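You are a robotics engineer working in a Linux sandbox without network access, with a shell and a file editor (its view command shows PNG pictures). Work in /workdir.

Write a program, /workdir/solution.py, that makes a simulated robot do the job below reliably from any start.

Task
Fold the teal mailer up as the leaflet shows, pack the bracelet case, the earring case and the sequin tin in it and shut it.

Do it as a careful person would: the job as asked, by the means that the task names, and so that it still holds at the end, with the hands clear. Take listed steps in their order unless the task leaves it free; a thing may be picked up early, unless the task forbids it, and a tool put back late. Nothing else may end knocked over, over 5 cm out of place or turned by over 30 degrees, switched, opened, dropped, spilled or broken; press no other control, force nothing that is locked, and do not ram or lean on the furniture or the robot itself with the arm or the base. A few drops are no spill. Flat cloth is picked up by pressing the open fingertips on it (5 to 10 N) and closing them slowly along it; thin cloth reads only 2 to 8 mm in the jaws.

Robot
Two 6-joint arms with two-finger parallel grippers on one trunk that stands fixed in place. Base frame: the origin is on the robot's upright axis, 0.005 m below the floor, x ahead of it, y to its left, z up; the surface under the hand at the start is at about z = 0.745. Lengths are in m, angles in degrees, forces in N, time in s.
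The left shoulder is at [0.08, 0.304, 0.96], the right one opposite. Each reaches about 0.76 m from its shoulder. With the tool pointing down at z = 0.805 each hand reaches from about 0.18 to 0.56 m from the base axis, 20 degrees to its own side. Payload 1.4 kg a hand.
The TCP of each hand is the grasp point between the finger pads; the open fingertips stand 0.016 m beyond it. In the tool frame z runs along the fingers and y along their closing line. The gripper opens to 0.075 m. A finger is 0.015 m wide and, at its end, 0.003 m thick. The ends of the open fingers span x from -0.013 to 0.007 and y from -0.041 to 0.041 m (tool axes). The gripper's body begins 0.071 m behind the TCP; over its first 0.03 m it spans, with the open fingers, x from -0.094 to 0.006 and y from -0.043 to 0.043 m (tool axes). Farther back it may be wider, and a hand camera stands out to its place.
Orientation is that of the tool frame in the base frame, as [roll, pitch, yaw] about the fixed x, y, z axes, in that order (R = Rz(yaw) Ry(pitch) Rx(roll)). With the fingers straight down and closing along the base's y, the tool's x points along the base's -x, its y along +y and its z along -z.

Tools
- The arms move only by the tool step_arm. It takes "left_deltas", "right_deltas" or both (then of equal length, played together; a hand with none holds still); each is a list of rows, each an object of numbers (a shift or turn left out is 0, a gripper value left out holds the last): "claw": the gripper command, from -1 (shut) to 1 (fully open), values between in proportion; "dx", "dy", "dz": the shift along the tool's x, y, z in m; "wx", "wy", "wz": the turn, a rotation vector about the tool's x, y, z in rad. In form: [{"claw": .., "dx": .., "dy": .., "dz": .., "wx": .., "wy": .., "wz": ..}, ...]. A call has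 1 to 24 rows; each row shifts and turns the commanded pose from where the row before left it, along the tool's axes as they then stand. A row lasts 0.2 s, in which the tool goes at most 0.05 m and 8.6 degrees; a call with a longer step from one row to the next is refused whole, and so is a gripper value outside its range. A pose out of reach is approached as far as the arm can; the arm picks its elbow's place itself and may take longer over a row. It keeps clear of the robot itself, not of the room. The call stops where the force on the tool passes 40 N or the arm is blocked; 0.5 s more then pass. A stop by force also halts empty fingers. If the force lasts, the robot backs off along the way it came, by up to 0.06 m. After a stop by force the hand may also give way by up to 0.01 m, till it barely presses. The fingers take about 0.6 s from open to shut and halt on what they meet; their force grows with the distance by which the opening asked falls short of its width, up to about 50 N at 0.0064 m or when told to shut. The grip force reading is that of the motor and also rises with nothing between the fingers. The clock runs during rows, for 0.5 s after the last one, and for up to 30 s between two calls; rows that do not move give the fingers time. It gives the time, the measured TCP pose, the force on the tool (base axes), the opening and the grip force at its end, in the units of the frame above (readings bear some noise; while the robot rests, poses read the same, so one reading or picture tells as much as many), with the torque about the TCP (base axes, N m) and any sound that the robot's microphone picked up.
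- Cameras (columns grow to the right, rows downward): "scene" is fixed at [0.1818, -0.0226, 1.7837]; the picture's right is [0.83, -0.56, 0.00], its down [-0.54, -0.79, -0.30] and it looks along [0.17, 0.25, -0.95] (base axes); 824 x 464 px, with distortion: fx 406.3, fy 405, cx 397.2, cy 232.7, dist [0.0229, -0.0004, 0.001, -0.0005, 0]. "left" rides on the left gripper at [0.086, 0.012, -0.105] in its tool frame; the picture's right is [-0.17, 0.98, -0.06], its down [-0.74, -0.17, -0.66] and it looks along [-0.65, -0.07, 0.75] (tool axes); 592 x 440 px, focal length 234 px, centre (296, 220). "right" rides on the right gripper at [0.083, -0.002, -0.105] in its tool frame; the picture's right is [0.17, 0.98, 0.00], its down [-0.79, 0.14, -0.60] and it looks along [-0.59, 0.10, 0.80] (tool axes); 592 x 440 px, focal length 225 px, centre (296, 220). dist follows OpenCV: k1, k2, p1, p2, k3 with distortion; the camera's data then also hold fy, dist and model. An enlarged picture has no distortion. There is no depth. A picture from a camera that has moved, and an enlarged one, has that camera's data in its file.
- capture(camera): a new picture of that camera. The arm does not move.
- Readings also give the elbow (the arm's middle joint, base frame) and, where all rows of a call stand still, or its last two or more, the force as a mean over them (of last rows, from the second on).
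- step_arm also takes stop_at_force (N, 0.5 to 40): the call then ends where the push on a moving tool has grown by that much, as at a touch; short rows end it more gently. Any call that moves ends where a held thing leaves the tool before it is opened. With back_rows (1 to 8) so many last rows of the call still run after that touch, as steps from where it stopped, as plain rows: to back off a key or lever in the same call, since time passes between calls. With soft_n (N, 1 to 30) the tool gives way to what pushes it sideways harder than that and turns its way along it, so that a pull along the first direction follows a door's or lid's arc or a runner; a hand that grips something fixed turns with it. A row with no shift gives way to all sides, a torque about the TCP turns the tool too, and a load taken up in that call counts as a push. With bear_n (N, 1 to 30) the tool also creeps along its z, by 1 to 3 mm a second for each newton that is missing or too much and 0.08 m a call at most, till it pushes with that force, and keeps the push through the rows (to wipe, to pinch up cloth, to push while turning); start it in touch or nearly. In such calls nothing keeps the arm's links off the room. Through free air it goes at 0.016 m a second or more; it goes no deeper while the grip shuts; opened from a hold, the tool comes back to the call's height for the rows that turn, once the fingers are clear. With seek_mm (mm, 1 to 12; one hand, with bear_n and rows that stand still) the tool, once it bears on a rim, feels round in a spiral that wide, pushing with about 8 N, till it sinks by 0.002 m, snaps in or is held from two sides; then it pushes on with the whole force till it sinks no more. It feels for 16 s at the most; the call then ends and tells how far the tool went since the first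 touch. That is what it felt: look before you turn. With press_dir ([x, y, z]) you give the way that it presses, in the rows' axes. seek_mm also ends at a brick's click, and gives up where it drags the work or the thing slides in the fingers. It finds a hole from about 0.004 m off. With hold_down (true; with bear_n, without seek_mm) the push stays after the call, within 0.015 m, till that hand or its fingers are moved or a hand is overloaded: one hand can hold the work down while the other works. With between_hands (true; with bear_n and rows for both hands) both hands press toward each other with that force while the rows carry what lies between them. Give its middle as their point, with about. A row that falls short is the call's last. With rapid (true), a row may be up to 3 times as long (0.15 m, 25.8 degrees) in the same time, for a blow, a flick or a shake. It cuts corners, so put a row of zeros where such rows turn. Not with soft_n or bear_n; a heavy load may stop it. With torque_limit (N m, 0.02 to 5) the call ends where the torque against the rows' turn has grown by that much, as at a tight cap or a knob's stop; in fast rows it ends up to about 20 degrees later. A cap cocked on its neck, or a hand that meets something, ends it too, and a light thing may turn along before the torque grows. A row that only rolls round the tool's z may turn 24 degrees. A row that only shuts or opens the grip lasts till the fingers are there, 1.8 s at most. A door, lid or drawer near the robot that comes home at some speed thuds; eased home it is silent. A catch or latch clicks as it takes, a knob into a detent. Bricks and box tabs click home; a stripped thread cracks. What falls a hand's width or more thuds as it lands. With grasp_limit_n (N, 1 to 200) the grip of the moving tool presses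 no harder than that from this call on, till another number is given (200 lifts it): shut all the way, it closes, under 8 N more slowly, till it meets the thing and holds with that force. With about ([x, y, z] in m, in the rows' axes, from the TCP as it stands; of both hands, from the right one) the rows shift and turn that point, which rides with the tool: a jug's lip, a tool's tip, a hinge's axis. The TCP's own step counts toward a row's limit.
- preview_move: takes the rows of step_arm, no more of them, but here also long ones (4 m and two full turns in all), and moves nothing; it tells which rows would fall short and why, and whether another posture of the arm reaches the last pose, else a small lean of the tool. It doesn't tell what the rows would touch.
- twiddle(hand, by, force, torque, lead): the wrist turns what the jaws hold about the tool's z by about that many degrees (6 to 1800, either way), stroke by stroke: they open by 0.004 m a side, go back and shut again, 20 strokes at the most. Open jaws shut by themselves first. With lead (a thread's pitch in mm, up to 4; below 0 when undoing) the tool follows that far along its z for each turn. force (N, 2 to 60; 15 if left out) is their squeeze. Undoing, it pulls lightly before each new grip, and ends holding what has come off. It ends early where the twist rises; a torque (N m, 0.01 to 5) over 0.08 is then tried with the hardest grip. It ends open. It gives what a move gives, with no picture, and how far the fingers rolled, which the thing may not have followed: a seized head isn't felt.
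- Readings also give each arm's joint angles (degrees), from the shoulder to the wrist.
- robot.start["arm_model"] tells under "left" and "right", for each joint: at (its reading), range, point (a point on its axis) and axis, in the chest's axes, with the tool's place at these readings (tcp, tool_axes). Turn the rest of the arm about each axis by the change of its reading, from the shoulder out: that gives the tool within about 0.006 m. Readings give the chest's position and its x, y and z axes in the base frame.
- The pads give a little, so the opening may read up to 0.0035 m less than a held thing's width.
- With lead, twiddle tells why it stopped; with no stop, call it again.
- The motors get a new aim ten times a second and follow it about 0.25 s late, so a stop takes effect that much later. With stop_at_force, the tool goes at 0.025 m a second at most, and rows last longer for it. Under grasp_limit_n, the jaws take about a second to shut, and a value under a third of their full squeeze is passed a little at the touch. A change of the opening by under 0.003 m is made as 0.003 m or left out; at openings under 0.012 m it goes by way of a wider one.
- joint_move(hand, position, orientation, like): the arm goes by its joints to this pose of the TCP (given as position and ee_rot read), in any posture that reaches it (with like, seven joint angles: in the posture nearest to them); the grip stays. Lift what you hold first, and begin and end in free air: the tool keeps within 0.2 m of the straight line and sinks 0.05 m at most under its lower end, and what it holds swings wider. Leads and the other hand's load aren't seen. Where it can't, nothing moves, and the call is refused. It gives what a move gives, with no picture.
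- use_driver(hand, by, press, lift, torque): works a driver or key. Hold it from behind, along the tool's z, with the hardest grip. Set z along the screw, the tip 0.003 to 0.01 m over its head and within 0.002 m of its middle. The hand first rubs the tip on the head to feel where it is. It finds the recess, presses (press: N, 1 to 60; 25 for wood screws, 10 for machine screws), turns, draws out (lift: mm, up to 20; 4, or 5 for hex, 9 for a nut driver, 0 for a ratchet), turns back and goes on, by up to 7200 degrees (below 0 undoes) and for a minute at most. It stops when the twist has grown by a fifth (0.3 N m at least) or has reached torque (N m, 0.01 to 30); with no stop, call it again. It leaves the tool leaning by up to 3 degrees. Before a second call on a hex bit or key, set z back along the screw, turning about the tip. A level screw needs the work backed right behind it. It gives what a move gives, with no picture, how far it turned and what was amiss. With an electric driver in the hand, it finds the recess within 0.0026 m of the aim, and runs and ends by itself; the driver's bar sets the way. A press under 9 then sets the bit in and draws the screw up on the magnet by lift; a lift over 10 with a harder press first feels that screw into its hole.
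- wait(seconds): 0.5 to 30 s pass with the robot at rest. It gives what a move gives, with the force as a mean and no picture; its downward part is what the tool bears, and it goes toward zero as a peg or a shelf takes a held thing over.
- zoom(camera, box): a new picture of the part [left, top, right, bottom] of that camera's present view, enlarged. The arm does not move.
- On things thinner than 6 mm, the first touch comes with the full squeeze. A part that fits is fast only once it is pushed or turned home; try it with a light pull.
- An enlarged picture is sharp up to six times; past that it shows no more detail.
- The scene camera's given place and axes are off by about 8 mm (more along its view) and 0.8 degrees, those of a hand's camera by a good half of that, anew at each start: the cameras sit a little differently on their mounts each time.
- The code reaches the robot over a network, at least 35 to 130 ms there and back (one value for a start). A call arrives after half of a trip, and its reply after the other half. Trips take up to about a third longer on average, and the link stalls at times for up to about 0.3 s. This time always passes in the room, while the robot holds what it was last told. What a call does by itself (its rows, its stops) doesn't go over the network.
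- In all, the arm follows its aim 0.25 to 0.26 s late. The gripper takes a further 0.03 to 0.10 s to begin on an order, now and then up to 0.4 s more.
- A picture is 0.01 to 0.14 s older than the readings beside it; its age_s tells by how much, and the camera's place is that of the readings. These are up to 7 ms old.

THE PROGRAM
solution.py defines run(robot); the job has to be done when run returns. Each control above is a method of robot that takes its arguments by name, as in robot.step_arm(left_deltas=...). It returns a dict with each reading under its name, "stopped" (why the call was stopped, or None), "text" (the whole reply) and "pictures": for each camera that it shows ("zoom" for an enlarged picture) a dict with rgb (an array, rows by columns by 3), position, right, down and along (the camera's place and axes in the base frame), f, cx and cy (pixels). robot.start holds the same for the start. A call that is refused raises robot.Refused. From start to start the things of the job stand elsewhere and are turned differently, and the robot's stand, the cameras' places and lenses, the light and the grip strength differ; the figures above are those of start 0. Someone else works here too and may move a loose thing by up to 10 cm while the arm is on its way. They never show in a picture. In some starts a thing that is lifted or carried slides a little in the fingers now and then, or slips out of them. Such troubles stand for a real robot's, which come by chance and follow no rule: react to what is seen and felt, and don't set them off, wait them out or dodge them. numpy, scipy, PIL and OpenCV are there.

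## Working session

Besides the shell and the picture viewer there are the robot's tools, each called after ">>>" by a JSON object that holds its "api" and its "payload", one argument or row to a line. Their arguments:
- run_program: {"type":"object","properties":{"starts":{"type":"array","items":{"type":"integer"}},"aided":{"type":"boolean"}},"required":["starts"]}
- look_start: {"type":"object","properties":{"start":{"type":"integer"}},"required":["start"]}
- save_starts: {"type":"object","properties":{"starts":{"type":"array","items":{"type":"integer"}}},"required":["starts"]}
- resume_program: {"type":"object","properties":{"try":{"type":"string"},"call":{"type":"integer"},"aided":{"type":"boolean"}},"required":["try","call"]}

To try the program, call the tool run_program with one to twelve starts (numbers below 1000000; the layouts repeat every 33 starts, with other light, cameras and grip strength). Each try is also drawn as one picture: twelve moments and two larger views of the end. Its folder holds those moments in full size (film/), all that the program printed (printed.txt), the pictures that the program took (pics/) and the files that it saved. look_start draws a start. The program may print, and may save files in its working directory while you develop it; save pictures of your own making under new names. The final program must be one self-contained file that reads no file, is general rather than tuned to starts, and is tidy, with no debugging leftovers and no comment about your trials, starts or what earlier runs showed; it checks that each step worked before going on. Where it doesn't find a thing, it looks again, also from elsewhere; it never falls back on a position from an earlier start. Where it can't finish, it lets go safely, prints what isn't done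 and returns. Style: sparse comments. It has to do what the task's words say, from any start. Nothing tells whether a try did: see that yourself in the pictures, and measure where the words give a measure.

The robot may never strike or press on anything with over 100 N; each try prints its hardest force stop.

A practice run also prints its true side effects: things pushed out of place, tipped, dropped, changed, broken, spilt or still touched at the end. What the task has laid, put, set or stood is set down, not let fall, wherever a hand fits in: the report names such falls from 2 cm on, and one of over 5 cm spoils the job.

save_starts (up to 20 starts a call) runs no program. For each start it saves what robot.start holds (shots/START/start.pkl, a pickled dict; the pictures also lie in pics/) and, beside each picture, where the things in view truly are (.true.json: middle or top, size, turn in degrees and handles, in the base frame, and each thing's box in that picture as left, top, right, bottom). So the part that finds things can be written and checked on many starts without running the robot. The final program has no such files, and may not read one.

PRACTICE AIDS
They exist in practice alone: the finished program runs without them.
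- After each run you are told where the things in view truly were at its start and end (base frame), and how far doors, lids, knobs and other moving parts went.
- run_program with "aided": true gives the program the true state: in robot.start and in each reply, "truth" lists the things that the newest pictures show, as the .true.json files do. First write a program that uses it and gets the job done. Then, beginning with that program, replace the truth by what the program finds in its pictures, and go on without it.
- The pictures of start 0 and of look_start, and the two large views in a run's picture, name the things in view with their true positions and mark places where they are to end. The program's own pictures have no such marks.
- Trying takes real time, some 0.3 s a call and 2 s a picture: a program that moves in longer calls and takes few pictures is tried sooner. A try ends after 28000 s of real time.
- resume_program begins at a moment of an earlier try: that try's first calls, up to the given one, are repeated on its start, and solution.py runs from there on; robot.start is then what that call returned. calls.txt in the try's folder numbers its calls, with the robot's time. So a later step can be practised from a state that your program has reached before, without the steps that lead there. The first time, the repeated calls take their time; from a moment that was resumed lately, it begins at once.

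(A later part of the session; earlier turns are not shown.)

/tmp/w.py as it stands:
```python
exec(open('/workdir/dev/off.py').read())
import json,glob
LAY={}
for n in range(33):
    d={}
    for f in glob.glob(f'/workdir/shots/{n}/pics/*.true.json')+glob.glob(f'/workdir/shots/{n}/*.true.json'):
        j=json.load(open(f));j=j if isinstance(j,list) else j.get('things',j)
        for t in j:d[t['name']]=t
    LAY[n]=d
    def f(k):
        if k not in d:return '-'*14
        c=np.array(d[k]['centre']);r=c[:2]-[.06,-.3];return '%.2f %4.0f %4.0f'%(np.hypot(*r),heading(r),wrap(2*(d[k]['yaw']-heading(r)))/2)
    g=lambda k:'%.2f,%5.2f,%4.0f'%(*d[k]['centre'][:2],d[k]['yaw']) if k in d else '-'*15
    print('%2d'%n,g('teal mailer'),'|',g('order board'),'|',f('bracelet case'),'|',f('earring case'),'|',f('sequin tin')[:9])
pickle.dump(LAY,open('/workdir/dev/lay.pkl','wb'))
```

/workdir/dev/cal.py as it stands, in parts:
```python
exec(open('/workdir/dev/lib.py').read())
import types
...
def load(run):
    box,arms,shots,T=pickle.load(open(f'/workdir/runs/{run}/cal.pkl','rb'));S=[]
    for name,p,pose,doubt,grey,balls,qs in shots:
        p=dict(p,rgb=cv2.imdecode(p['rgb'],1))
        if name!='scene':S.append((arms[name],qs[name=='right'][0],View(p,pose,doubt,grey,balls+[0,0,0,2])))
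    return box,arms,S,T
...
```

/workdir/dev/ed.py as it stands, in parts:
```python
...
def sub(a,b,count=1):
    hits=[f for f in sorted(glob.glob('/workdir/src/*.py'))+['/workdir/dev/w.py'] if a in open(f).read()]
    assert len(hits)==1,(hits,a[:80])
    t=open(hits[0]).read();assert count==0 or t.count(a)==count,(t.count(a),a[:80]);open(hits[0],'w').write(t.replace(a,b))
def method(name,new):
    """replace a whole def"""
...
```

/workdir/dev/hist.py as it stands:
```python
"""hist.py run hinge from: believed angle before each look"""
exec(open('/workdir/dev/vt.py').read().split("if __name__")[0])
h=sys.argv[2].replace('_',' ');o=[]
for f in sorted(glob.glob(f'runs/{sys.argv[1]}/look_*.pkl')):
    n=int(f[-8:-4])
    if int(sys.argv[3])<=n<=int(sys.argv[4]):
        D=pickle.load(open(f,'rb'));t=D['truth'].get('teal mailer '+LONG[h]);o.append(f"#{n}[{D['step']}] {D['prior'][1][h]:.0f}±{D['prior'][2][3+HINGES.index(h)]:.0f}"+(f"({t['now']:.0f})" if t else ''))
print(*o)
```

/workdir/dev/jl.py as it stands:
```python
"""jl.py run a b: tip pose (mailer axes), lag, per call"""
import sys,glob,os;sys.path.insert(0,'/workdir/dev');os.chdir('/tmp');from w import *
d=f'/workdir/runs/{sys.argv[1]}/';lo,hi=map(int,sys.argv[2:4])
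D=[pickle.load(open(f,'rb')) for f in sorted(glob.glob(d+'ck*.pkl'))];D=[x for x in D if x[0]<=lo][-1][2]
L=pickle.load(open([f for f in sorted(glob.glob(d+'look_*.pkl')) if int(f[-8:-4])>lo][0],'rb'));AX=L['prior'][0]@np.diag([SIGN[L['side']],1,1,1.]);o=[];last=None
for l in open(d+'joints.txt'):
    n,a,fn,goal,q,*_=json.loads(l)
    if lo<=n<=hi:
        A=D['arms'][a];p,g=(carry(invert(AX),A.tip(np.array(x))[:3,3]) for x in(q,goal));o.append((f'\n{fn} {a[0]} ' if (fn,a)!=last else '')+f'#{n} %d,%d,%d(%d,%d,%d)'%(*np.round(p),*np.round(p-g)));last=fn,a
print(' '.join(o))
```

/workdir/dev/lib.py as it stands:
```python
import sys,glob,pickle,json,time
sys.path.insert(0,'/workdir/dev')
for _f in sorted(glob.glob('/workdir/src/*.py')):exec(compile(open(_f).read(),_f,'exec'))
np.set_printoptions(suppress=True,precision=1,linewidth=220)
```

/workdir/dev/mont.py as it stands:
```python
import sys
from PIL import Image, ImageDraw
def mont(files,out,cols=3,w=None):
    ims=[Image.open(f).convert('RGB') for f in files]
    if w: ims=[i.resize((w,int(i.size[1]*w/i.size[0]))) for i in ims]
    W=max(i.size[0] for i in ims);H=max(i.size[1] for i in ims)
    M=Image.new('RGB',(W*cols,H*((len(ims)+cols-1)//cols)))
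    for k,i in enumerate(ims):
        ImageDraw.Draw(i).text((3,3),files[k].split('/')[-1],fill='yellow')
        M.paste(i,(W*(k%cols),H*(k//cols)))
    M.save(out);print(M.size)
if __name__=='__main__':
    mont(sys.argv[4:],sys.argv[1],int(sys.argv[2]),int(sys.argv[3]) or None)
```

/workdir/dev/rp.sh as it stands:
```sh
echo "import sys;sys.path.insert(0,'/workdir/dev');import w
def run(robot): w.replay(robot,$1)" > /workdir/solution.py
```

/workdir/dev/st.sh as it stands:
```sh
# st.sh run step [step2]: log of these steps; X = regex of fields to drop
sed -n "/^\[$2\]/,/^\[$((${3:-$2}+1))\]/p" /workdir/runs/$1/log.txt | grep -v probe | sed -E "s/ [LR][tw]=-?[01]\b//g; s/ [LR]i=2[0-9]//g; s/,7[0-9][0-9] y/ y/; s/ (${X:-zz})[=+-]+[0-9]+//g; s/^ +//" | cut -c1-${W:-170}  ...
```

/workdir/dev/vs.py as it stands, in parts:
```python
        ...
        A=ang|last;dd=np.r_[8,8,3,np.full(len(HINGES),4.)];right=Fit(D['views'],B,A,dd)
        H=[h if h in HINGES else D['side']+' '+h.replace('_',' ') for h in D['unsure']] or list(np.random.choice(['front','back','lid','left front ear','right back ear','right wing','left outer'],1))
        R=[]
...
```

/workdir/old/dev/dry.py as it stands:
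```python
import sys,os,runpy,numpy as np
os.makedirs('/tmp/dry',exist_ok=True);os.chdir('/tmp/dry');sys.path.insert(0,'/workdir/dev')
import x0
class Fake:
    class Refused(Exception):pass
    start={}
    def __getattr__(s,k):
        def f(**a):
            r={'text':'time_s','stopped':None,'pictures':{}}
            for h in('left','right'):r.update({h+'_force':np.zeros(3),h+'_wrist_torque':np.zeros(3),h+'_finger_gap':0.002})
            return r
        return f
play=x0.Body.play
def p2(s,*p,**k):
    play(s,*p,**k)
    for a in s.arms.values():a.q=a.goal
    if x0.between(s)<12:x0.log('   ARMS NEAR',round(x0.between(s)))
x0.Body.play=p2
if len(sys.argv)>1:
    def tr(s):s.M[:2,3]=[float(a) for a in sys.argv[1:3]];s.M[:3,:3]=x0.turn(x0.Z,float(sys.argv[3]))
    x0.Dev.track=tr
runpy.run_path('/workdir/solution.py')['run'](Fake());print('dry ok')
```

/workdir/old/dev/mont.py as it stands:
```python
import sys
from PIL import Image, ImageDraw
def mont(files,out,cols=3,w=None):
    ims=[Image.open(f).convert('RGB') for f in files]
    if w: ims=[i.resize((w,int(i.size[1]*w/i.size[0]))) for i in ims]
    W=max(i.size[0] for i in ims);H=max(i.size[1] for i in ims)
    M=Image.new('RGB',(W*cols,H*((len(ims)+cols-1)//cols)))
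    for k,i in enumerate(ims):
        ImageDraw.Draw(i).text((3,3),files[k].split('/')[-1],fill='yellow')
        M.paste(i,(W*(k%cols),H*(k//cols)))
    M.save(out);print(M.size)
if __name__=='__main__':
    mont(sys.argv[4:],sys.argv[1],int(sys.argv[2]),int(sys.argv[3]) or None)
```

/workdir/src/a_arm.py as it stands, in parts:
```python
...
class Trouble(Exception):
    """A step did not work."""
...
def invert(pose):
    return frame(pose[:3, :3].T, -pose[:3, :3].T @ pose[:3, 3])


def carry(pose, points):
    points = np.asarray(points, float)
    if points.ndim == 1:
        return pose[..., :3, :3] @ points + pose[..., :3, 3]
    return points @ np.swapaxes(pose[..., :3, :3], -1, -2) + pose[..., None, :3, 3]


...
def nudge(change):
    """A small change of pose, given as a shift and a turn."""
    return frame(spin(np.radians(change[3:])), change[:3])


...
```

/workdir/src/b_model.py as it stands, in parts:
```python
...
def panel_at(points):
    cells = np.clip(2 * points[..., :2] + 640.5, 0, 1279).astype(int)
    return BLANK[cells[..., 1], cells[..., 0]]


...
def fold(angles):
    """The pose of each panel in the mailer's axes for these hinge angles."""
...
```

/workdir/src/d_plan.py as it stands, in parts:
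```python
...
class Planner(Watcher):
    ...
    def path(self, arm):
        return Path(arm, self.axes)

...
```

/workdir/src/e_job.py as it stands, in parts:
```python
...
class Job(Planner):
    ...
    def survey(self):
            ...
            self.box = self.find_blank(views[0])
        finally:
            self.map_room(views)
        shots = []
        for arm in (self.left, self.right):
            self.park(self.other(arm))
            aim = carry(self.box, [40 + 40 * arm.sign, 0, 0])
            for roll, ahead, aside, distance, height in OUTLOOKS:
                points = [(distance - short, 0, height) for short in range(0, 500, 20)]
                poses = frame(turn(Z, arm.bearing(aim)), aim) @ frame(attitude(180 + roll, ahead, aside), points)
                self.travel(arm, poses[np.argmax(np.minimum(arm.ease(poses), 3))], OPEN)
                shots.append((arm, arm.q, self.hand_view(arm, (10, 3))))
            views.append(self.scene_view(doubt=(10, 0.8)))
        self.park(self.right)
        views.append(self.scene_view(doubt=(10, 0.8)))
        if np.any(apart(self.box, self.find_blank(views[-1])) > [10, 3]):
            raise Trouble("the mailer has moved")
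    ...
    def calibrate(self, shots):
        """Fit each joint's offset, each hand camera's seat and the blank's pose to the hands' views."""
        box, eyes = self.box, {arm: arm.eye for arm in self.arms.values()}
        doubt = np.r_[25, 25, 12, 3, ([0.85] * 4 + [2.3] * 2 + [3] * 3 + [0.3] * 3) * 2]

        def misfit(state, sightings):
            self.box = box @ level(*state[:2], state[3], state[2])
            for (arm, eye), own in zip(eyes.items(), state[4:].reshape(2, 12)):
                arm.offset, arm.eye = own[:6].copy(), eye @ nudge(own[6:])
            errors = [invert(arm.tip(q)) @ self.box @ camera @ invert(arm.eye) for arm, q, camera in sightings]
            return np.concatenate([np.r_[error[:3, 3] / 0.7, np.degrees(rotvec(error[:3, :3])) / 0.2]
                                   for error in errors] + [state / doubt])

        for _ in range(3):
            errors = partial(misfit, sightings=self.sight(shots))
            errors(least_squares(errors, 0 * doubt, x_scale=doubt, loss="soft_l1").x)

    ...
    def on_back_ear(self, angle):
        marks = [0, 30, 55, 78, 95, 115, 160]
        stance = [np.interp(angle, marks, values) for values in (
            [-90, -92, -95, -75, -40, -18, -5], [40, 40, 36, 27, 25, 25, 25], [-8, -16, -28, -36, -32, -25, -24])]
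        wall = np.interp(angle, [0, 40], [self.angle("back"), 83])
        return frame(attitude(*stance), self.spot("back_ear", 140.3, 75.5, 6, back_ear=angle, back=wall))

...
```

View /workdir/dev/a.png

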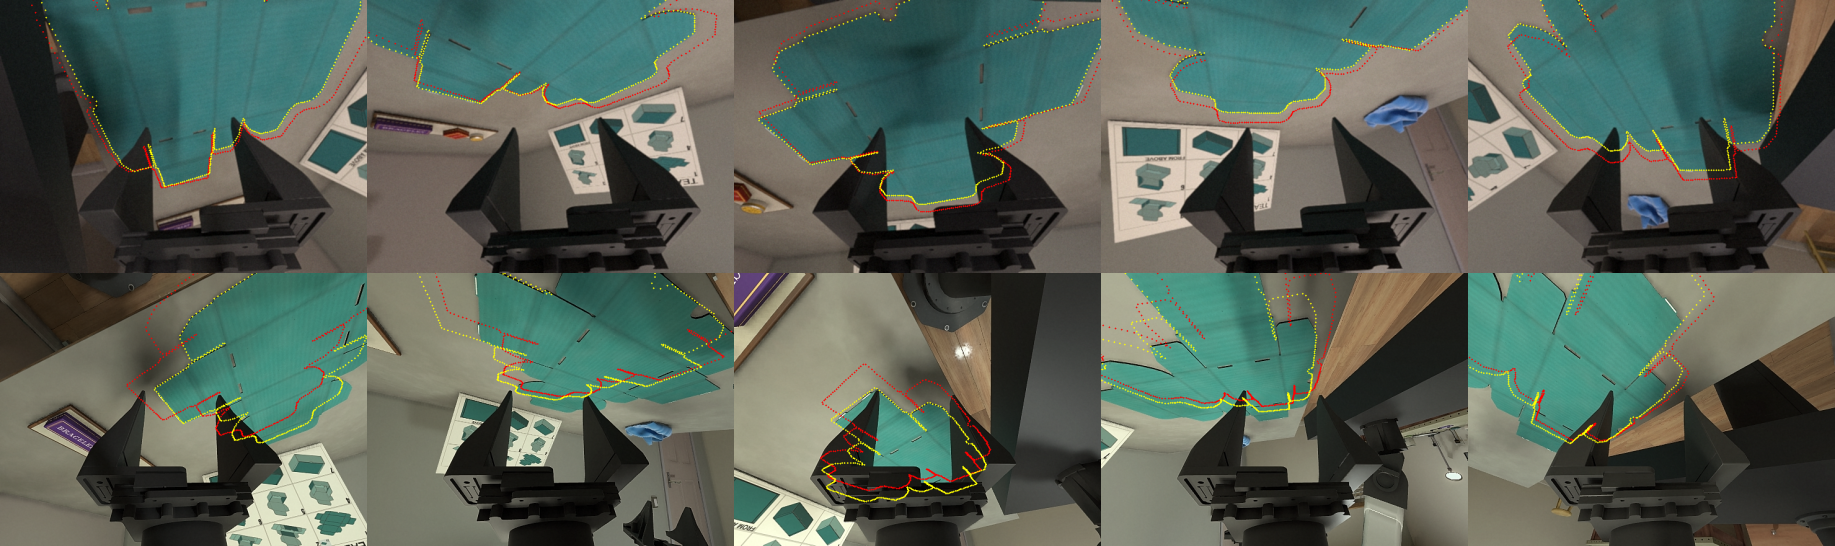

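```bash
cd /workdir && cat dev/ed.py; cat > /tmp/t.py <<'E'
exec(open('/workdir/dev/cal.py').read().split("if __name__")[0])
for run in sys.argv[1:]:
    box,arms,S,T=load(run)
    for a,q,v in S:
        P=v.pose;o=[];t=time.time()
        for tilt in product((0,-4,4),repeat=2):
            v.pose=P@nudge([0,0,0,*tilt,0]);f=Fit([v],box,dict.fromkeys(HINGES,0.),1.5*FLAT);o.append('%3d %.2f %4.0f'%(f.matched,f.share,f.score))
        print(a.name[0],'|'.join(o),round(time.time()-t,1))
E
python3 /tmp/t.py 122_start30 122_start63
```

```text
import glob
def sub(a,b,count=1):
    hits=[f for f in sorted(glob.glob('/workdir/src/*.py'))+['/workdir/dev/w.py'] if a in open(f).read()]
    assert len(hits)==1,(hits,a[:80])
    t=open(hits[0]).read();assert count==0 or t.count(a)==count,(t.count(a),a[:80]);open(hits[0],'w').write(t.replace(a,b))
def method(name,new):
    """replace a whole def"""
    import re
    for f in sorted(glob.glob('/workdir/src/*.py')):
        t=open(f).read();m=re.search(r'^( *)def '+name+r'\(',t,re.M)
        if m:
            e=re.compile(r'\n+(?= {0,%d}[^ \n])|\n*\Z'%len(m[1])).search(t,m.end());open(f,'w').write(t[:m.start()]+new.strip('\n')+t[e.start():]);return
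    raise KeyError(name)
l 177 0.97    1|172 0.96   -1|177 0.98    1|176 0.97    1|108 0.61  -35|175 0.98    1|138 0.71  -24| 55 0.45  -69|176 0.97    1 0.9
l 226 0.97   14|226 0.97   14|226 0.97   14|226 0.97   14|226 0.97   14|226 0.98   14|224 0.96   12|222 0.95   11|225 0.97   13 0.9
l 240 0.98   40|240 0.98   39|240 0.98   40|240 0.98   40|240 0.98   40|240 0.98   40|240 0.98   39|239 0.97   39|240 0.98   40 0.9
l 195 0.98   -9| 80 0.43  -88|195 0.98   -9|196 0.98   -9|195 0.98  -10|196 0.98   -9|195 0.98   -9| 42 0.29  -92|195 0.98   -9 0.9
l 207 0.95   -6|207 0.95   -6|208 0.95   -6|207 0.95   -6|207 0.95   -6|207 0.95   -6| 30 0.11 -124|207 0.95   -6| 36 0.23 -107 1.0
r 114 0.61  -27|188 0.97   10| 46 0.23 -120|110 0.61  -36|114 0.63  -23|109 0.61  -32|188 0.97   10|188 0.97   10| 46 0.19 -130 0.9
r  63 0.20 -142|320 0.96   19| 62 0.20 -143| 27 0.06 -159| 39 0.17 -127| 19 0.03 -156|322 0.97   21|322 0.97   21|322 0.97   21 1.2
r  48 0.64  -75| 49 0.71  -71| 52 0.62  -73| 31 0.13 -186| 50 0.73  -70| 48 0.13 -226| 44 0.67  -77| 43 0.66  -78| 48 0.72  -73 0.7
r  74 0.23 -104|306 0.98   33| 68 0.20 -119| 62 0.16 -145| 72 0.20 -129| 67 0.16 -141|307 0.98   33|307 0.98   33|307 0.98   33 1.1
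r  57 0.22  -81| 56 0.18  -92|217 0.98   27| 57 0.22  -85| 51 0.17 -111|217 0.98   27|217 0.98   27| 58 0.22  -84|217 0.98   27 0.9
l 218 0.96    2|168 0.72  -23|218 0.96    2|218 0.96    2|141 0.57  -41|221 0.96    2|189 0.85  -12|119 0.51  -52| 89 0.45  -63 0.9
l 247 0.97   19|247 0.97   19|247 0.97   19|247 0.97   19|247 0.97   19|247 0.97   20|247 0.98   20|247 0.97   20|247 0.98   20 1.0
l 266 0.90   25|266 0.91   26|266 0.90   25|266 0.90   25|266 0.90   25|266 0.90   25|266 0.90   25|265 0.90   25|266 0.91   26 1.0
l 223 0.99    3| 94 0.49  -65|223 0.99    4|223 0.99    3|223 0.99    3|223 0.99    3|223 0.99    3|192 0.87  -16|223 0.99    2 0.9
l 225 0.96  -10|226 0.96   -9|227 0.96   -9|227 0.96   -9|226 0.96  -10|227 0.96   -9|225 0.96  -10|227 0.96   -9|186 0.80  -26 1.0
r  96 0.65  -18|136 0.94   12| 89 0.59  -32| 96 0.64  -22| 94 0.68  -10| 71 0.49  -54|135 0.94   10|135 0.94   11| 97 0.61  -24 0.9
r 258 0.94   11|260 0.94   12| 47 0.18 -120| 39 0.17 -107| 41 0.19 -106| 17 0.08 -129|260 0.94   13|261 0.94   13|261 0.94   13 1.1
r  37 0.61  -49| 34 0.58  -50| 35 0.20 -157| 54 0.74  -40| 50 0.72  -42| 19 0.13 -145| 36 0.68  -53| 33 0.65  -55| 35 0.68  -53 0.8
r 285 0.96   30|178 0.43  -43|284 0.96   29| 61 0.18 -128| 42 0.12 -204| 49 0.13 -150|285 0.96   30|284 0.96   30|285 0.96   30 1.1
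r  95 0.35  -50| 59 0.19  -94|216 0.98   30| 54 0.18  -98| 48 0.16 -121|212 0.97   28|216 0.98   30| 61 0.26  -84|216 0.98   30 0.9
```

```bash
cd /workdir && cat > /tmp/e.py <<'E'
import sys;sys.path.insert(0,'/workdir/dev')
from ed import *
method('sight','''
    def sight(self, shots, tilts=(0,)):
        """Each hand camera's pose in the blank's axes, from those of its views that show the blank well."""
        def fit_from(tilt):
            view.pose = arm.tip(q) @ arm.eye @ nudge([0, 0, 0, *tilt, 0])
            return Fit([view], self.box, self.angles, 1.5 * FLAT)

        sightings = []
        for arm, q, view in shots:
            fit = max(map(fit_from, product(tilts, tilts)), key=lambda fit: fit.score)
            if fit.matched > 60 and fit.share > 0.75:
                sightings.append((arm, q, invert(fit.box) @ fit.cameras[0]))
        if min(sum(arm is seer for seer, _, _ in sightings) for arm in self.arms.values()) < 3:
            raise Trouble("the hand cameras do not see the mailer well enough")
        return sightings
''')
sub('''        for _ in range(3):
            errors = partial(misfit, sightings=self.sight(shots))''','''        for tilts in ((0, -4, 4), (0,), (0,)):
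            errors = partial(misfit, sightings=self.sight(shots, tilts))''')
sub("points = [(distance - short, 0, height) for short in range(0, 500, 20)]","points = [(distance - short, 0, height + 12 * len(self.failed)) for short in range(0, 500, 20)]")
E
python3 /tmp/e.py; sed -n 28,45p dev/dry.py; X='Q' N=40 bash dev/st.sh 121_start28 8 | cut -c1-250; python3 dev/hist.py 121_start28 Rw 0 900 | cut -c1-600
```

```text
        for k in THINGS:s.things[k]=level(*np.array(T[k]['centre'][:2])*1e3,T[k]['yaw'],s.box[2,3]+8)
        P=np.array([p[:3,3] for p in s.things.values()])
        Room.front_edge=staticmethod((lambda *a:EDGES[n]) if n in EDGES else FE)
        s.surveyed=True;b=T.get('order board');B=level(*np.array(b['centre'][:2])*1e3,b['yaw']+90,s.box[2,3]+4) if b else find_board(v,list(P),s.box[2,3]+4)
        s.board=s.board_home=B@level(0,0,180*(carry(invert(B),s.box[:3,3])[1]<0));s.room=Room([v],s.box,s.board,s.things)
        s.right_limit=min([-300]+list(P[:,1]-130));log('  box',place_of(s.box).astype(int))
    def look(s,*a,**k):
        if 14<s.angles['front']<25:s.angles['front']=25
    def travel(s,arm,pose,gap=None,bulk=0):
        s.Q=[];super().travel(arm,pose,gap,bulk);h=np.sqrt(s.hazard(arm,np.array(s.Q),cKDTree(carry(s.box,skin(s.angles))),bulk))
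        if h.max()>24:log('  travel',arm.name,(32-h).astype(int))
    def tow(s,arm,way,boxes):
        super().tow(arm,way,boxes);E=np.random.default_rng(s.robot.n).normal(size=3)*[3,3,1.5];s.box=s.box@level(*E+[0,12*(s.front_slope<90),0]);s.pen([*boxes,s.box])
    def drag(s,arm,pose,boxes):
        super().drag(arm,pose,boxes)
        if s.step>1:s.pen(boxes)
    def pen(s,boxes):
        K=skin(s.angles);B=np.array([blend(a,b,t) for a,b in zip(boxes,boxes[1:]) for t in(.33,.66,1)]);P=np.abs(carry(invert(s.board)@B,K[K[:,2]<28]));d=(BOARD_HALF-P)[...,:2].min(-1).max()
[8] turn the right back ear in #310 t=622 real=940
station 24835>5 L429,145,-91
#314 484,161 y-53 B=82 F=84 L=-9 Lbe=-28 Lfe=-10 Li=19 Rfe=-10 T=20 |451,0.90 e-0,1,-0 Lt-5
#322 435,156 y-89 B=82 F=84 L=-9 Lbe=-28 Lfe=-10 Li=19 Rfe=-10 T=20 |387,0.94 e1,-0,-0 Lt-5
station 0 r 70,0
#328 435,156 y-89 Lbe=-28 Lfe=-10 Li=19 Rbe=-28 |674,0.88 e-0,2,-0 Lt-5 Li+4
#340 !! stopped in row 5 (right hand): the force on the tool passed its limit at 72 N (the readings are from after the stop); the commanded pose is now the measured one
TROUBLE Trouble('stopped in row 5 (right hand): the force on the tool passed its limit at 72 N (the readings are from after the stop); the commanded pose is now the measu
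#349 411,205 y-97 F=82 Lbe=-28 Lfe=-11 Li=19 T=20 |310,0.90 e3,-1,1 Lt-6
#353 411,205 y-97 B=88 F=82 L=2 Lbe=-28 Lfe=-11 Li=19 Rbe=24 Rfe=-10 Rw=-69 T=20 |520,0.91 e4,-2,1 Lfe+6 Lt-7 Rw+92
thing sequin tin [-1.   2.7  1.3]
thing bracelet case [-0.6  0.5 -1. ]
thing earring case [-0.   0.  -0.7]
station 0 r 50,0
#359 411,204 y-97 Lbe=-28 Lfe=-11 Li=19 Rbe=24 Rw=-69 |472,0.88 e-0,-6,0 Lt-6 Rw+91
#377 410,204 y-97 F=82 Lbe=-28 Lfe=-11 Li=19 Rbe=82 Rfe=-10 T=20 |796,0.95 e2,-0,0 Lt-6
[9] turn the right front ear in #377 t=755 real=1110Traceback (most recent call last):
  File "/workdir/dev/hist.py", line 7, in <module>
    D=pickle.load(open(f,'rb'));t=D['truth'].get('teal mailer '+LONG[h]);o.append(f"#{n}[{D['step']}] {D['prior'][1][h]:.0f}±{D['prior'][2][3+HINGES.index(h)]:.0f}"+(f"({t['now']:.0f})" if t else ''))
                                                                ~~~~^^^
KeyError: 'Rw'
```

```bash
cd /workdir && sed -i "s/        if 14<s.angles\['front'\]<25:s.angles\['front'\]=25/&\n        s.towable|=s.angles['front']>20/" dev/dry.py; python3 dev/jl.py 121_start28 323 341 | cut -c1-700; sed -n 323,345p runs/121_start28/trace.txt | cut -c1-150; sed -n 322,342p runs/121_start28/calls.txt | cut -c1-160;  bash dev/rp.sh "'121_start28',328,340,'zoom right',99"
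```

```text
travel l #323 -413,-153,237(0,-1,2) 
travel r #324 166,118,77(1,0,3) 
travel l #325 -137,-16,61(-2,-2,-1) 
press_on l #329 -140,-15,1(-4,-3,-1) 
push_back_ear r #330 140,120,16(0,1,3) #331 140,118,9(1,-2,-4) #332 143,92,6(9,4,-4) #333 144,80,11(6,4,-2) #334 132,56,15(-8,-7,1) #335 135,52,19(-2,1,3) #336 131,42,19(0,2,2) #337 124,32,19(2,2,1) #338 128,43,25(17,19,6) #339 137,81,48(39,60,29)
#323 435,156,736 y-89 Lfe=-10 Li=19 Lt=1 Rfe=-10 Ri=22
#324 435,156,736 y-89 B=82 F=84 L=-9 Rbe=-28 Rfe=-10 Ri=22 T=20
#325 435,156,736 y-89 Lbe=-28 Lfe=-10 Li=19 Lt=1 Rbe=-28 Ri=22
#326 435,156,736 y-89 Lbe=-28 Lfe=-10 Li=19 Lt=1 Rbe=-28 Ri=22
#327 435,156,736 y-89 Lbe=-28 Lfe=-10 Li=19 Lt=1 Rbe=-28 Ri=22
#328 435,156,736 y-89 Lbe=-28 Lfe=-10 Li=19 Lt=1 Rbe=-28 Ri=22
#329 435,156,736 y-89 F=84 Lbe=-28 Lfe=-10 Li=19 Lt=1 Rbe=-28 Ri=22
#330 435,156,736 y-89 Lbe=-28 Lfe=-10 Li=19 Lt=1 Rbe=-28 Ri=22
#331 435,156,736 y-89 Lbe=-28 Lfe=-10 Li=19 Lt=1 Rbe=-28 Ri=22
#332 435,156,737 y-89 Lbe=-28 Lfe=-10 Li=19 Lt=1 Rbe=-18 Ri=22
#333 435,156,738 y-89 t1 Lbe=-28 Lfe=-10 Li=19 Lo=1 Lt=1 Rbe=-8 Ri=22
#334 435,156,736 y-89 Lbe=-28 Lfe=-10 Li=19 Lt=1 Rbe=23 Rfe=-10 Ri=22
#335 435,156,736 y-89 Lbe=-28 Lfe=-10 Li=19 Lt=1 Rbe=27 Rfe=-10 Ri=22
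#336 435,156,736 y-89 Lbe=-28 Lfe=-10 Li=19 Lt=1 Rbe=38 Rfe=-10 Ri=22
#337 435,156,736 y-89 Lbe=-28 Lfe=-10 Li=19 Lt=1 Rbe=53 Rfe=-10 Ri=22
#338 436,156,741 y-89 t3 Lbe=-28 Lfe=-10 Li=19 Lo=3 Lt=1 Rbe=45 Rfe=-10 Ri=22 Ro=-1 Rw=1
#339 437,158,750 y-89 t8 Lbe=-28 Lfe=-11 Li=19 Lo=6 Lt=1 Rbe=28 Ri=22 Ro=-4 Rw=-29
#340 405,167,752 y-99 t8 B=95 Lbe=-28 Lfe=-12 Li=19 Lo=6 Lt=2 Rbe=24 Ro=-2 Rw=-123
#341 405,168,752 y-99 t8 B=95 Lbe=-28 Lfe=-12 Li=19 Lo=6 Lt=2 Rbe=24 Ro=-2 Rw=-123
#342 405,168,752 y-99 t8 B=95 Lbe=-28 Lfe=-12 Li=19 Lo=6 Lt=2 Rbe=24 Ro=-2 Rw=-120
#343 406,169,752 y-100 t8 B=94 Lbe=-28 Lfe=-12 Li=19 Lo=5 Lt=2 Rbe=24 Ro=-2 Rw=-118
#344 410,203,736 y-97 Lbe=-28 Lfe=-11 Li=19 Lt=1 Rbe=24 Ri=22 Ro=1 Rw=-72
#345 411,204,736 y-97 Lbe=-28 Lfe=-11 Li=19 Lt=1 Rbe=24 Ri=22 Rw=-72
322 650.7 s zoom
323 656.0 s step_arm
324 659.7 s step_arm
325 664.7 s step_arm
326 664.9 s capture
327 665.0 s capture
328 665.4 s zoom
329 669.5 s step_arm
330 671.5 s step_arm
331 672.4 s step_arm
332 673.5 s step_arm
333 674.5 s step_arm
334 675.6 s step_arm
335 676.7 s step_arm
336 677.7 s step_arm
337 678.8 s step_arm
338 680.2 s step_arm
339 682.0 s step_arm
340 683.5 s step_arm
341 684.4 s joint_move
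342 685.3 s joint_move
```

>>> {"api": "resume_program", "payload": {
  "try": "121_start28",
  "call": 328,
  "aided": true
}}

```text
start 28: the program ran to its end; ended at 687 s after 36 calls; force stops 0; side effects: mailer is still touched; mailer left side is still touched; picture: runs/123_start28/film.png
truly, at the start (base frame, m): teal mailer middle [0.316, 0.206, 0.736], turned -80.0 degrees; bracelet case middle [0.527, -0.137, 0.752], turned -46.0 degrees; teal mailer inside top [0.32, 0.206, 0.738], turned -80.0 degrees; earring case middle [0.433, -0.16, 0.752], turned -152.0 degrees; sequin tin middle [0.345, -0.151, 0.752], turned -71.0 degrees; teal mailer front wall middle [0.225, 0.189, 0.736], turned to 0.0 degrees (shut 90.0, open 0.0); teal mailer right outer wall middle [0.339, 0.078, 0.736], turned to 0.0 degrees (shut 90.0, open 0.0); teal mailer right front ear middle [0.247, 0.069, 0.736], turned to -0.0 degrees (shut 90.0, open 0.0); teal mailer back wall middle [0.408, 0.222, 0.736], turned to -0.0 degrees (shut 90.0, open 0.0); teal mailer right wall top middle [0.345, 0.043, 0.736], turned to 0.0 degrees (shut 90.0, open 0.0); teal mailer right back ear middle [0.428, 0.101, 0.736], turned to 0.0 degrees (shut 90.0, open 0.0); teal mailer left front ear middle [0.204, 0.31, 0.736], turned to -0.0 degrees (shut 90.0, open 0.0); teal mailer left outer wall middle [0.293, 0.334, 0.736], turned to 0.0 degrees (shut 90.0, open 0.0); teal mailer right inner wall middle [0.351, 0.009, 0.736], turned to 0.0 degrees (shut 90.0, open 0.0); teal mailer left wall top middle [0.287, 0.368, 0.736], turned to 0.0 degrees (shut 90.0, open 0.0); teal mailer left back ear middle [0.385, 0.342, 0.736], turned to 0.0 degrees (shut 90.0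, open 0.0)
truly, at the end (base frame, m): teal mailer middle [0.435, 0.156, 0.736], turned -89.0 degrees; bracelet case middle [0.527, -0.137, 0.752], turned -46.0 degrees; teal mailer inside top [0.439, 0.156, 0.738], turned -89.0 degrees; earring case middle [0.433, -0.16, 0.752], turned -152.0 degrees; sequin tin middle [0.345, -0.151, 0.752], turned -71.0 degrees; teal mailer left outer wall middle [0.434, 0.286, 0.736], turned to -0.0 degrees (shut 90.0, open 0.0); teal mailer left wall top middle [0.434, 0.321, 0.736], turned to 0.6 degrees (shut 90.0, open 0.0); teal mailer left inner wall middle [0.433, 0.353, 0.747], turned to 18.9 degrees (shut 90.0, open 0.0); teal mailer left front ear middle [0.358, 0.277, 0.763], turned to -10.3 degrees (shut 90.0, open 0.0); teal mailer right front ear middle [0.361, 0.033, 0.763], turned to -10.3 degrees (shut 90.0, open 0.0); teal mailer front wall middle [0.364, 0.155, 0.766], turned to 71.5 degrees (shut 90.0, open 0.0); teal mailer right outer wall middle [0.437, 0.026, 0.736], turned to 0.0 degrees (shut 90.0, open 0.0); teal mailer right back ear middle [0.477, 0.045, 0.767], turned to 53.9 degrees (shut 90.0, open 0.0); teal mailer left back ear middle [0.509, 0.276, 0.766], turned to -28.1 degrees (shut 90.0, open 0.0); teal mailer right wall top middle [0.437, -0.009, 0.736], turned to -0.1 degrees (shut 90.0, open 0.0); teal mailer back wall middle [0.498, 0.156, 0.768], turned to 88.2 degrees (shut 90.0, open 0.0)
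truly, parts that move: teal mailer front wall turns from 90 (shut) to 0 (open) degrees: 0 at the start, 0 to 147.8 on the way, 71.5 at the end; teal mailer right outer wall turns from 90 (shut) to 0 (open) degrees: 0 at the start, 0 to 1 on the way, 0 at the end; teal mailer right front ear turns from 90 (shut) to 0 (open) degrees: -0 at the start, -25.1 to -0 on the way, -10.3 at the end; teal mailer back wall turns from 90 (shut) to 0 (open) degrees: -0 at the start, -0.1 to 155.1 on the way, 88.2 at the end; teal mailer right wall top turns from 90 (shut) to 0 (open) degrees: 0 at the start, -0.1 to 0.2 on the way, -0.1 at the end; teal mailer right back ear turns from 90 (shut) to 0 (open) degrees: 0 at the start, -57.9 to 105.9 on the way, 53.9 at the end; teal mailer left front ear turns from 90 (shut) to 0 (open) degrees: -0 at the start, -25.1 to -0 on the way, -10.3 at the end; teal mailer left outer wall turns from 90 (shut) to 0 (open) degrees: 0 at the start, -0.1 to 0.9 on the way, -0 at the end
```

```bash
cd /workdir && cat runs/123_start28/log.txt | cut -c1-150; R=runs/123_start28/pics; ls $R | grep png | tr '\n' ' '; python3 dev/mont.py dev/a.png 4 460 $(ls $R/*.png | tail -14 | head -12)
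```

```text
329 435,156,736 y-89 F=84 Lbe=-28 Lfe=-10 Li=19 Lt=1 Rbe=-28 Ri=22
330 435,156,736 y-89 Lbe=-28 Lfe=-10 Li=19 Lt=1 Rbe=-28 Ri=22
331 435,156,736 y-89 Lbe=-28 Lfe=-10 Li=19 Lt=1 Rbe=-28 Ri=22
332 435,156,737 y-89 t1 Lbe=-28 Lfe=-10 Li=19 Lt=1 Rbe=-18 Ri=22
333 435,156,738 y-89 t1 Lbe=-28 Lfe=-10 Li=19 Lo=1 Lt=1 Rbe=-8 Ri=22
334 435,156,736 y-89 Lbe=-28 Lfe=-10 Li=19 Lt=1 Rbe=22 Rfe=-10 Ri=22
335 435,156,736 y-89 Lbe=-28 Lfe=-10 Li=19 Lt=1 Rbe=28 Rfe=-10 Ri=22
336 435,156,736 y-89 Lbe=-28 Lfe=-10 Li=19 Lt=1 Rbe=38 Rfe=-10 Ri=22
337 435,156,736 y-89 Lbe=-28 Lfe=-10 Li=19 Lt=1 Rbe=54 Rfe=-10 Ri=22
338 435,156,736 y-89 Lbe=-28 Lfe=-10 Li=19 Lt=1 Rbe=71 Rfe=-10 Ri=22
339 435,156,736 y-89 F=84 Lbe=-28 Lfe=-10 Li=19 Lt=1 Rbe=106 Rfe=-10 Ri=22
340 435,156,736 y-89 B=88 F=72 Lbe=-28 Lfe=-10 Li=19 Lt=1 Rbe=54 Rfe=-10
374_zoom.png 377_zoom.png 378_right.png 380_zoom.png 381_right.png 383_zoom.png 384_right.png 386_zoom.png 387_right.png 389_zoom.png 390_right.png 392_zoom.png 393_right.png 395_zoom.png 396_right.png 398_zoom.png 399_right.png 401_zoom.png 402_right.png 404_zoom.png 405_right.png 407_zoom.png 408_right.png 410_zoom.png 411_right.png (1840, 1023)
```

View /workdir/dev/a.png

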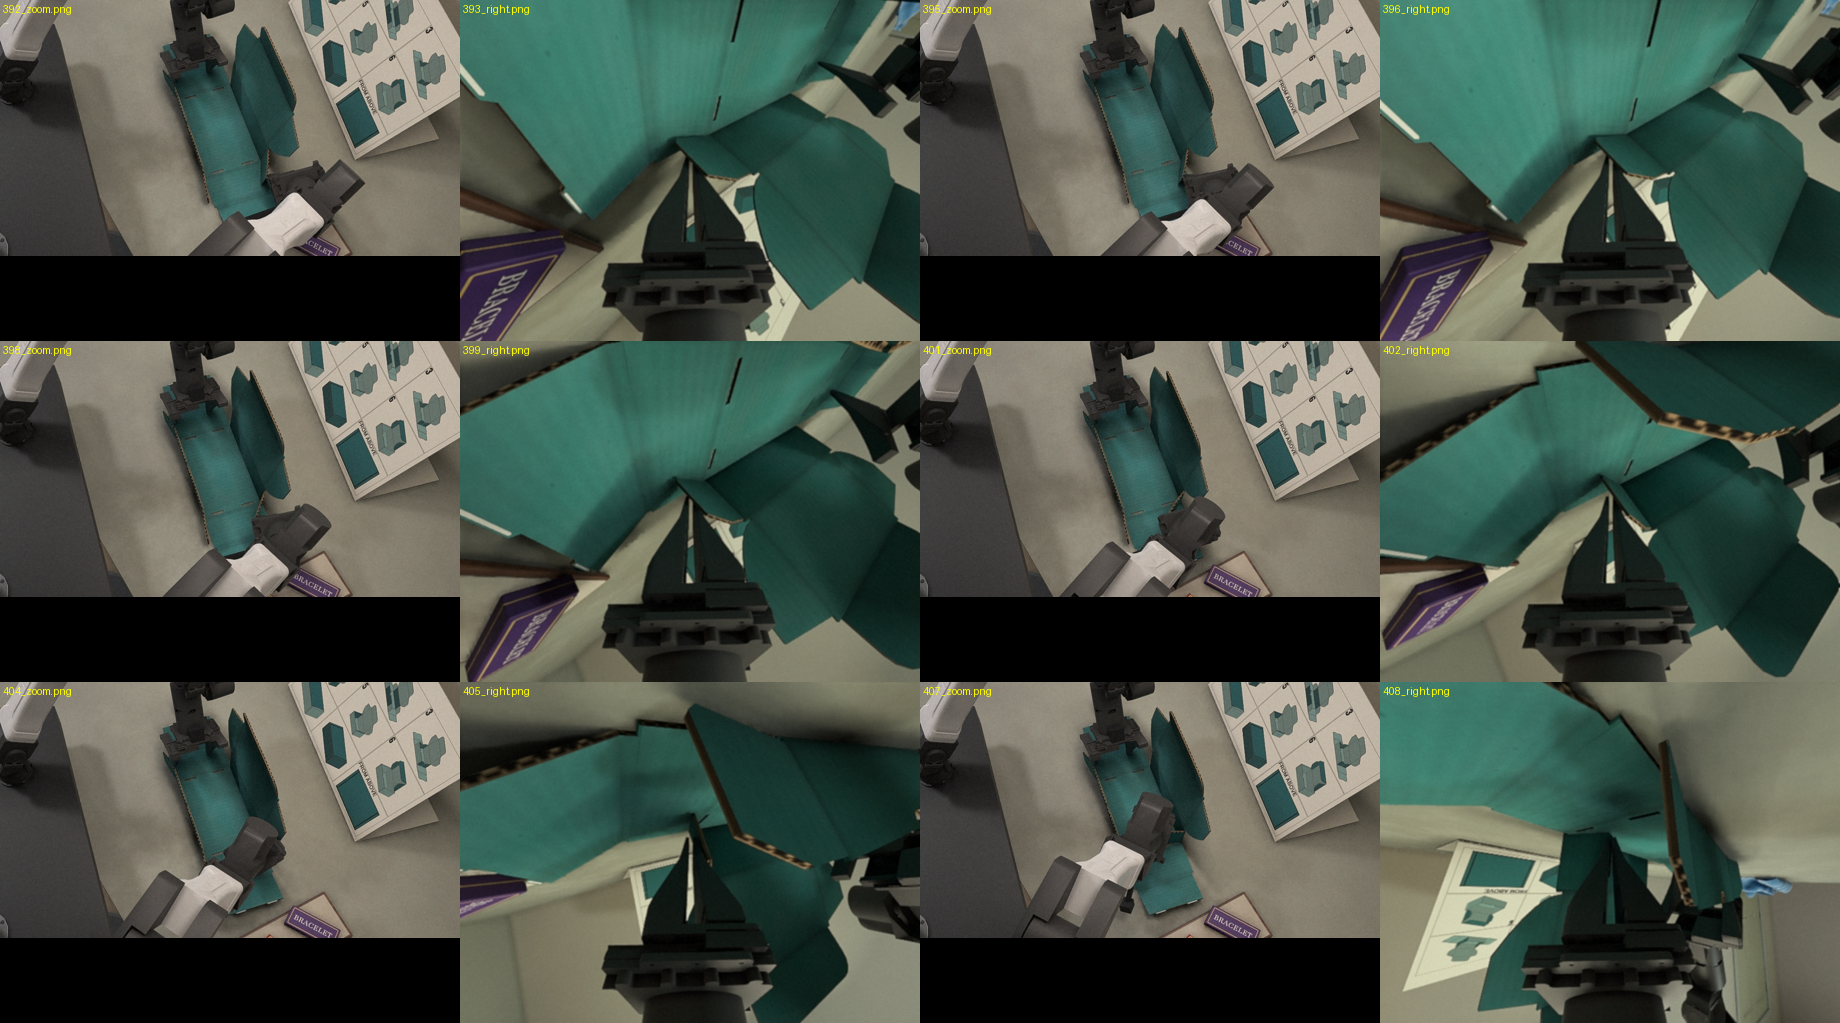

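```bash
cd /workdir && cat dev/jl.py; cat > /tmp/t.py <<'E'
exec(open('/workdir/dev/lib.py').read())
job=Job.__new__(Job);job.side='right';job.angles=dict.fromkeys(HINGES,0.)|{'front':84,'back':83,'lid':-9,'tuck':20,'right inner':22,'right front ear':-10}
def dense(name,angles):
    i=NAMES.index(name);P=np.mgrid[-240:241:3,-130:301:3,:1].reshape(3,-1).T.astype(float);P=P[panel_at(P)==i];return carry(fold(angles)[i],P)
fing=FINGER[:,:3]+1.5*Y;H=np.vstack([fing,fing*[1,-1,1],PALM[:,:3]]);R=RADII[:len(H)]
for a in (-20,0,15,30,45,55,65,78,87,95,105,115,130,145,158):
    B=carry(job.on_back_ear(a),H);o=[]
    for back,lid in((80,-14),(83,-9),(90,-5)):
        d=cKDTree(dense('right wing',job.angles|dict(back=back,lid=lid))).query(B)[0]-R;o.append('%5.1f@%2d'%(d.min(),d.argmin()))
    for n in('front','right front ear','right inner'):
        d=cKDTree(dense(n,job.angles)).query(B)[0]-R;o.append(n[-5:]+'%5.1f@%2d'%(d.min(),d.argmin()))
    print(a,*o,B[[8,17,20,21]].round().tolist())
E
python3 /tmp/t.py
```

```text
"""jl.py run a b: tip pose (mailer axes), lag, per call"""
import sys,glob,os;sys.path.insert(0,'/workdir/dev');os.chdir('/tmp');from w import *
d=f'/workdir/runs/{sys.argv[1]}/';lo,hi=map(int,sys.argv[2:4])
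D=[pickle.load(open(f,'rb')) for f in sorted(glob.glob(d+'ck*.pkl'))];D=[x for x in D if x[0]<=lo][-1][2]
L=pickle.load(open([f for f in sorted(glob.glob(d+'look_*.pkl')) if int(f[-8:-4])>lo][0],'rb'));AX=L['prior'][0]@np.diag([SIGN[L['side']],1,1,1.]);o=[];last=None
for l in open(d+'joints.txt'):
    n,a,fn,goal,q,*_=json.loads(l)
    if lo<=n<=hi:
        A=D['arms'][a];p,g=(carry(invert(AX),A.tip(np.array(x))[:3,3]) for x in(q,goal));o.append((f'\n{fn} {a[0]} ' if (fn,a)!=last else '')+f'#{n} %d,%d,%d(%d,%d,%d)'%(*np.round(p),*np.round(p-g)));last=fn,a
print(' '.join(o))
-20  14.6@18  14.7@18  20.5@18 front103.0@24 t ear 67.6@24 inner 31.6@14 [[174.0, 155.0, 87.0], [198.0, 157.0, 67.0], [177.0, 145.0, 109.0], [219.0, 148.0, 73.0]]
0  24.3@18  20.6@18  19.5@18 front104.5@24 t ear 65.7@24 inner 22.1@10 [[179.0, 140.0, 89.0], [203.0, 142.0, 69.0], [181.0, 130.0, 110.0], [224.0, 133.0, 74.0]]
15  24.2@20  29.2@18  21.3@18 front 97.2@24 t ear 54.9@24 inner 19.6@10 [[182.0, 123.0, 94.0], [206.0, 125.0, 74.0], [184.0, 112.0, 115.0], [227.0, 115.0, 79.0]]
30  21.4@20  21.9@20  27.3@18 front 89.6@24 t ear 45.2@24 inner 22.3@11 [[182.0, 106.0, 98.0], [205.0, 108.0, 78.0], [183.0, 93.0, 119.0], [226.0, 97.0, 83.0]]
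45  22.1@ 8  18.9@20  15.5@20 front 76.0@24 t ear 32.5@24 inner 26.4@11 [[177.0, 84.0, 106.0], [201.0, 86.0, 87.0], [177.0, 70.0, 125.0], [221.0, 74.0, 90.0]]
55  23.8@ 8  18.7@ 8  12.1@20 front 68.4@24 t ear 28.3@24 inner 29.5@11 [[173.0, 70.0, 110.0], [197.0, 73.0, 92.0], [172.0, 55.0, 128.0], [216.0, 59.0, 95.0]]
65  25.4@ 8  15.0@ 8  -1.2@ 8 front 62.7@ 5 t ear 27.9@24 inner 36.3@11 [[151.0, 55.0, 121.0], [177.0, 62.0, 106.0], [149.0, 38.0, 136.0], [197.0, 49.0, 110.0]]
78  33.0@17  23.0@17   5.3@17 front 41.4@18 t ear 28.9@24 inner 46.6@12 [[120.0, 35.0, 129.0], [148.0, 46.0, 120.0], [117.0, 15.0, 141.0], [168.0, 35.0, 126.0]]
87  40.8@17  30.4@17  11.5@17 front 30.5@18 t ear 29.4@24 inner 44.0@24 [[89.0, 22.0, 129.0], [114.0, 40.0, 128.0], [89.0, 0.0, 139.0], [135.0, 32.0, 136.0]]
95  48.6@13  40.7@17  21.5@21 front 22.6@18 t ear 23.8@18 inner 29.3@24 [[65.0, 7.0, 125.0], [86.0, 29.0, 129.0], [69.0, -15.0, 133.0], [107.0, 26.0, 141.0]]
105  47.5@13  43.7@13  23.2@21 front 21.5@18 t ear 23.3@18 inner 23.0@24 [[50.0, -0.0, 121.0], [66.0, 25.0, 128.0], [56.0, -22.0, 130.0], [86.0, 24.0, 141.0]]
115  47.5@13  43.8@13  30.5@21 front 22.3@18 t ear 24.4@18 inner 25.4@24 [[37.0, -8.0, 117.0], [49.0, 20.0, 125.0], [46.0, -28.0, 126.0], [67.0, 22.0, 140.0]]
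130  45.1@12  41.4@12  29.1@19 front 23.8@18 t ear 26.6@18 inner 28.8@24 [[26.0, -8.0, 114.0], [35.0, 20.0, 123.0], [36.0, -28.0, 123.0], [53.0, 23.0, 139.0]]
145  38.7@12  35.2@12  21.9@19 front 27.8@18 t ear 32.0@18 inner 32.6@24 [[16.0, -6.0, 111.0], [23.0, 23.0, 121.0], [27.0, -25.0, 119.0], [40.0, 26.0, 137.0]]
158  31.9@14  28.1@14  14.3@19 front 33.2@18 t ear 38.3@18 inner 35.5@24 [[10.0, -2.0, 108.0], [15.0, 26.0, 119.0], [22.0, -21.0, 116.0], [31.0, 30.0, 136.0]]
```

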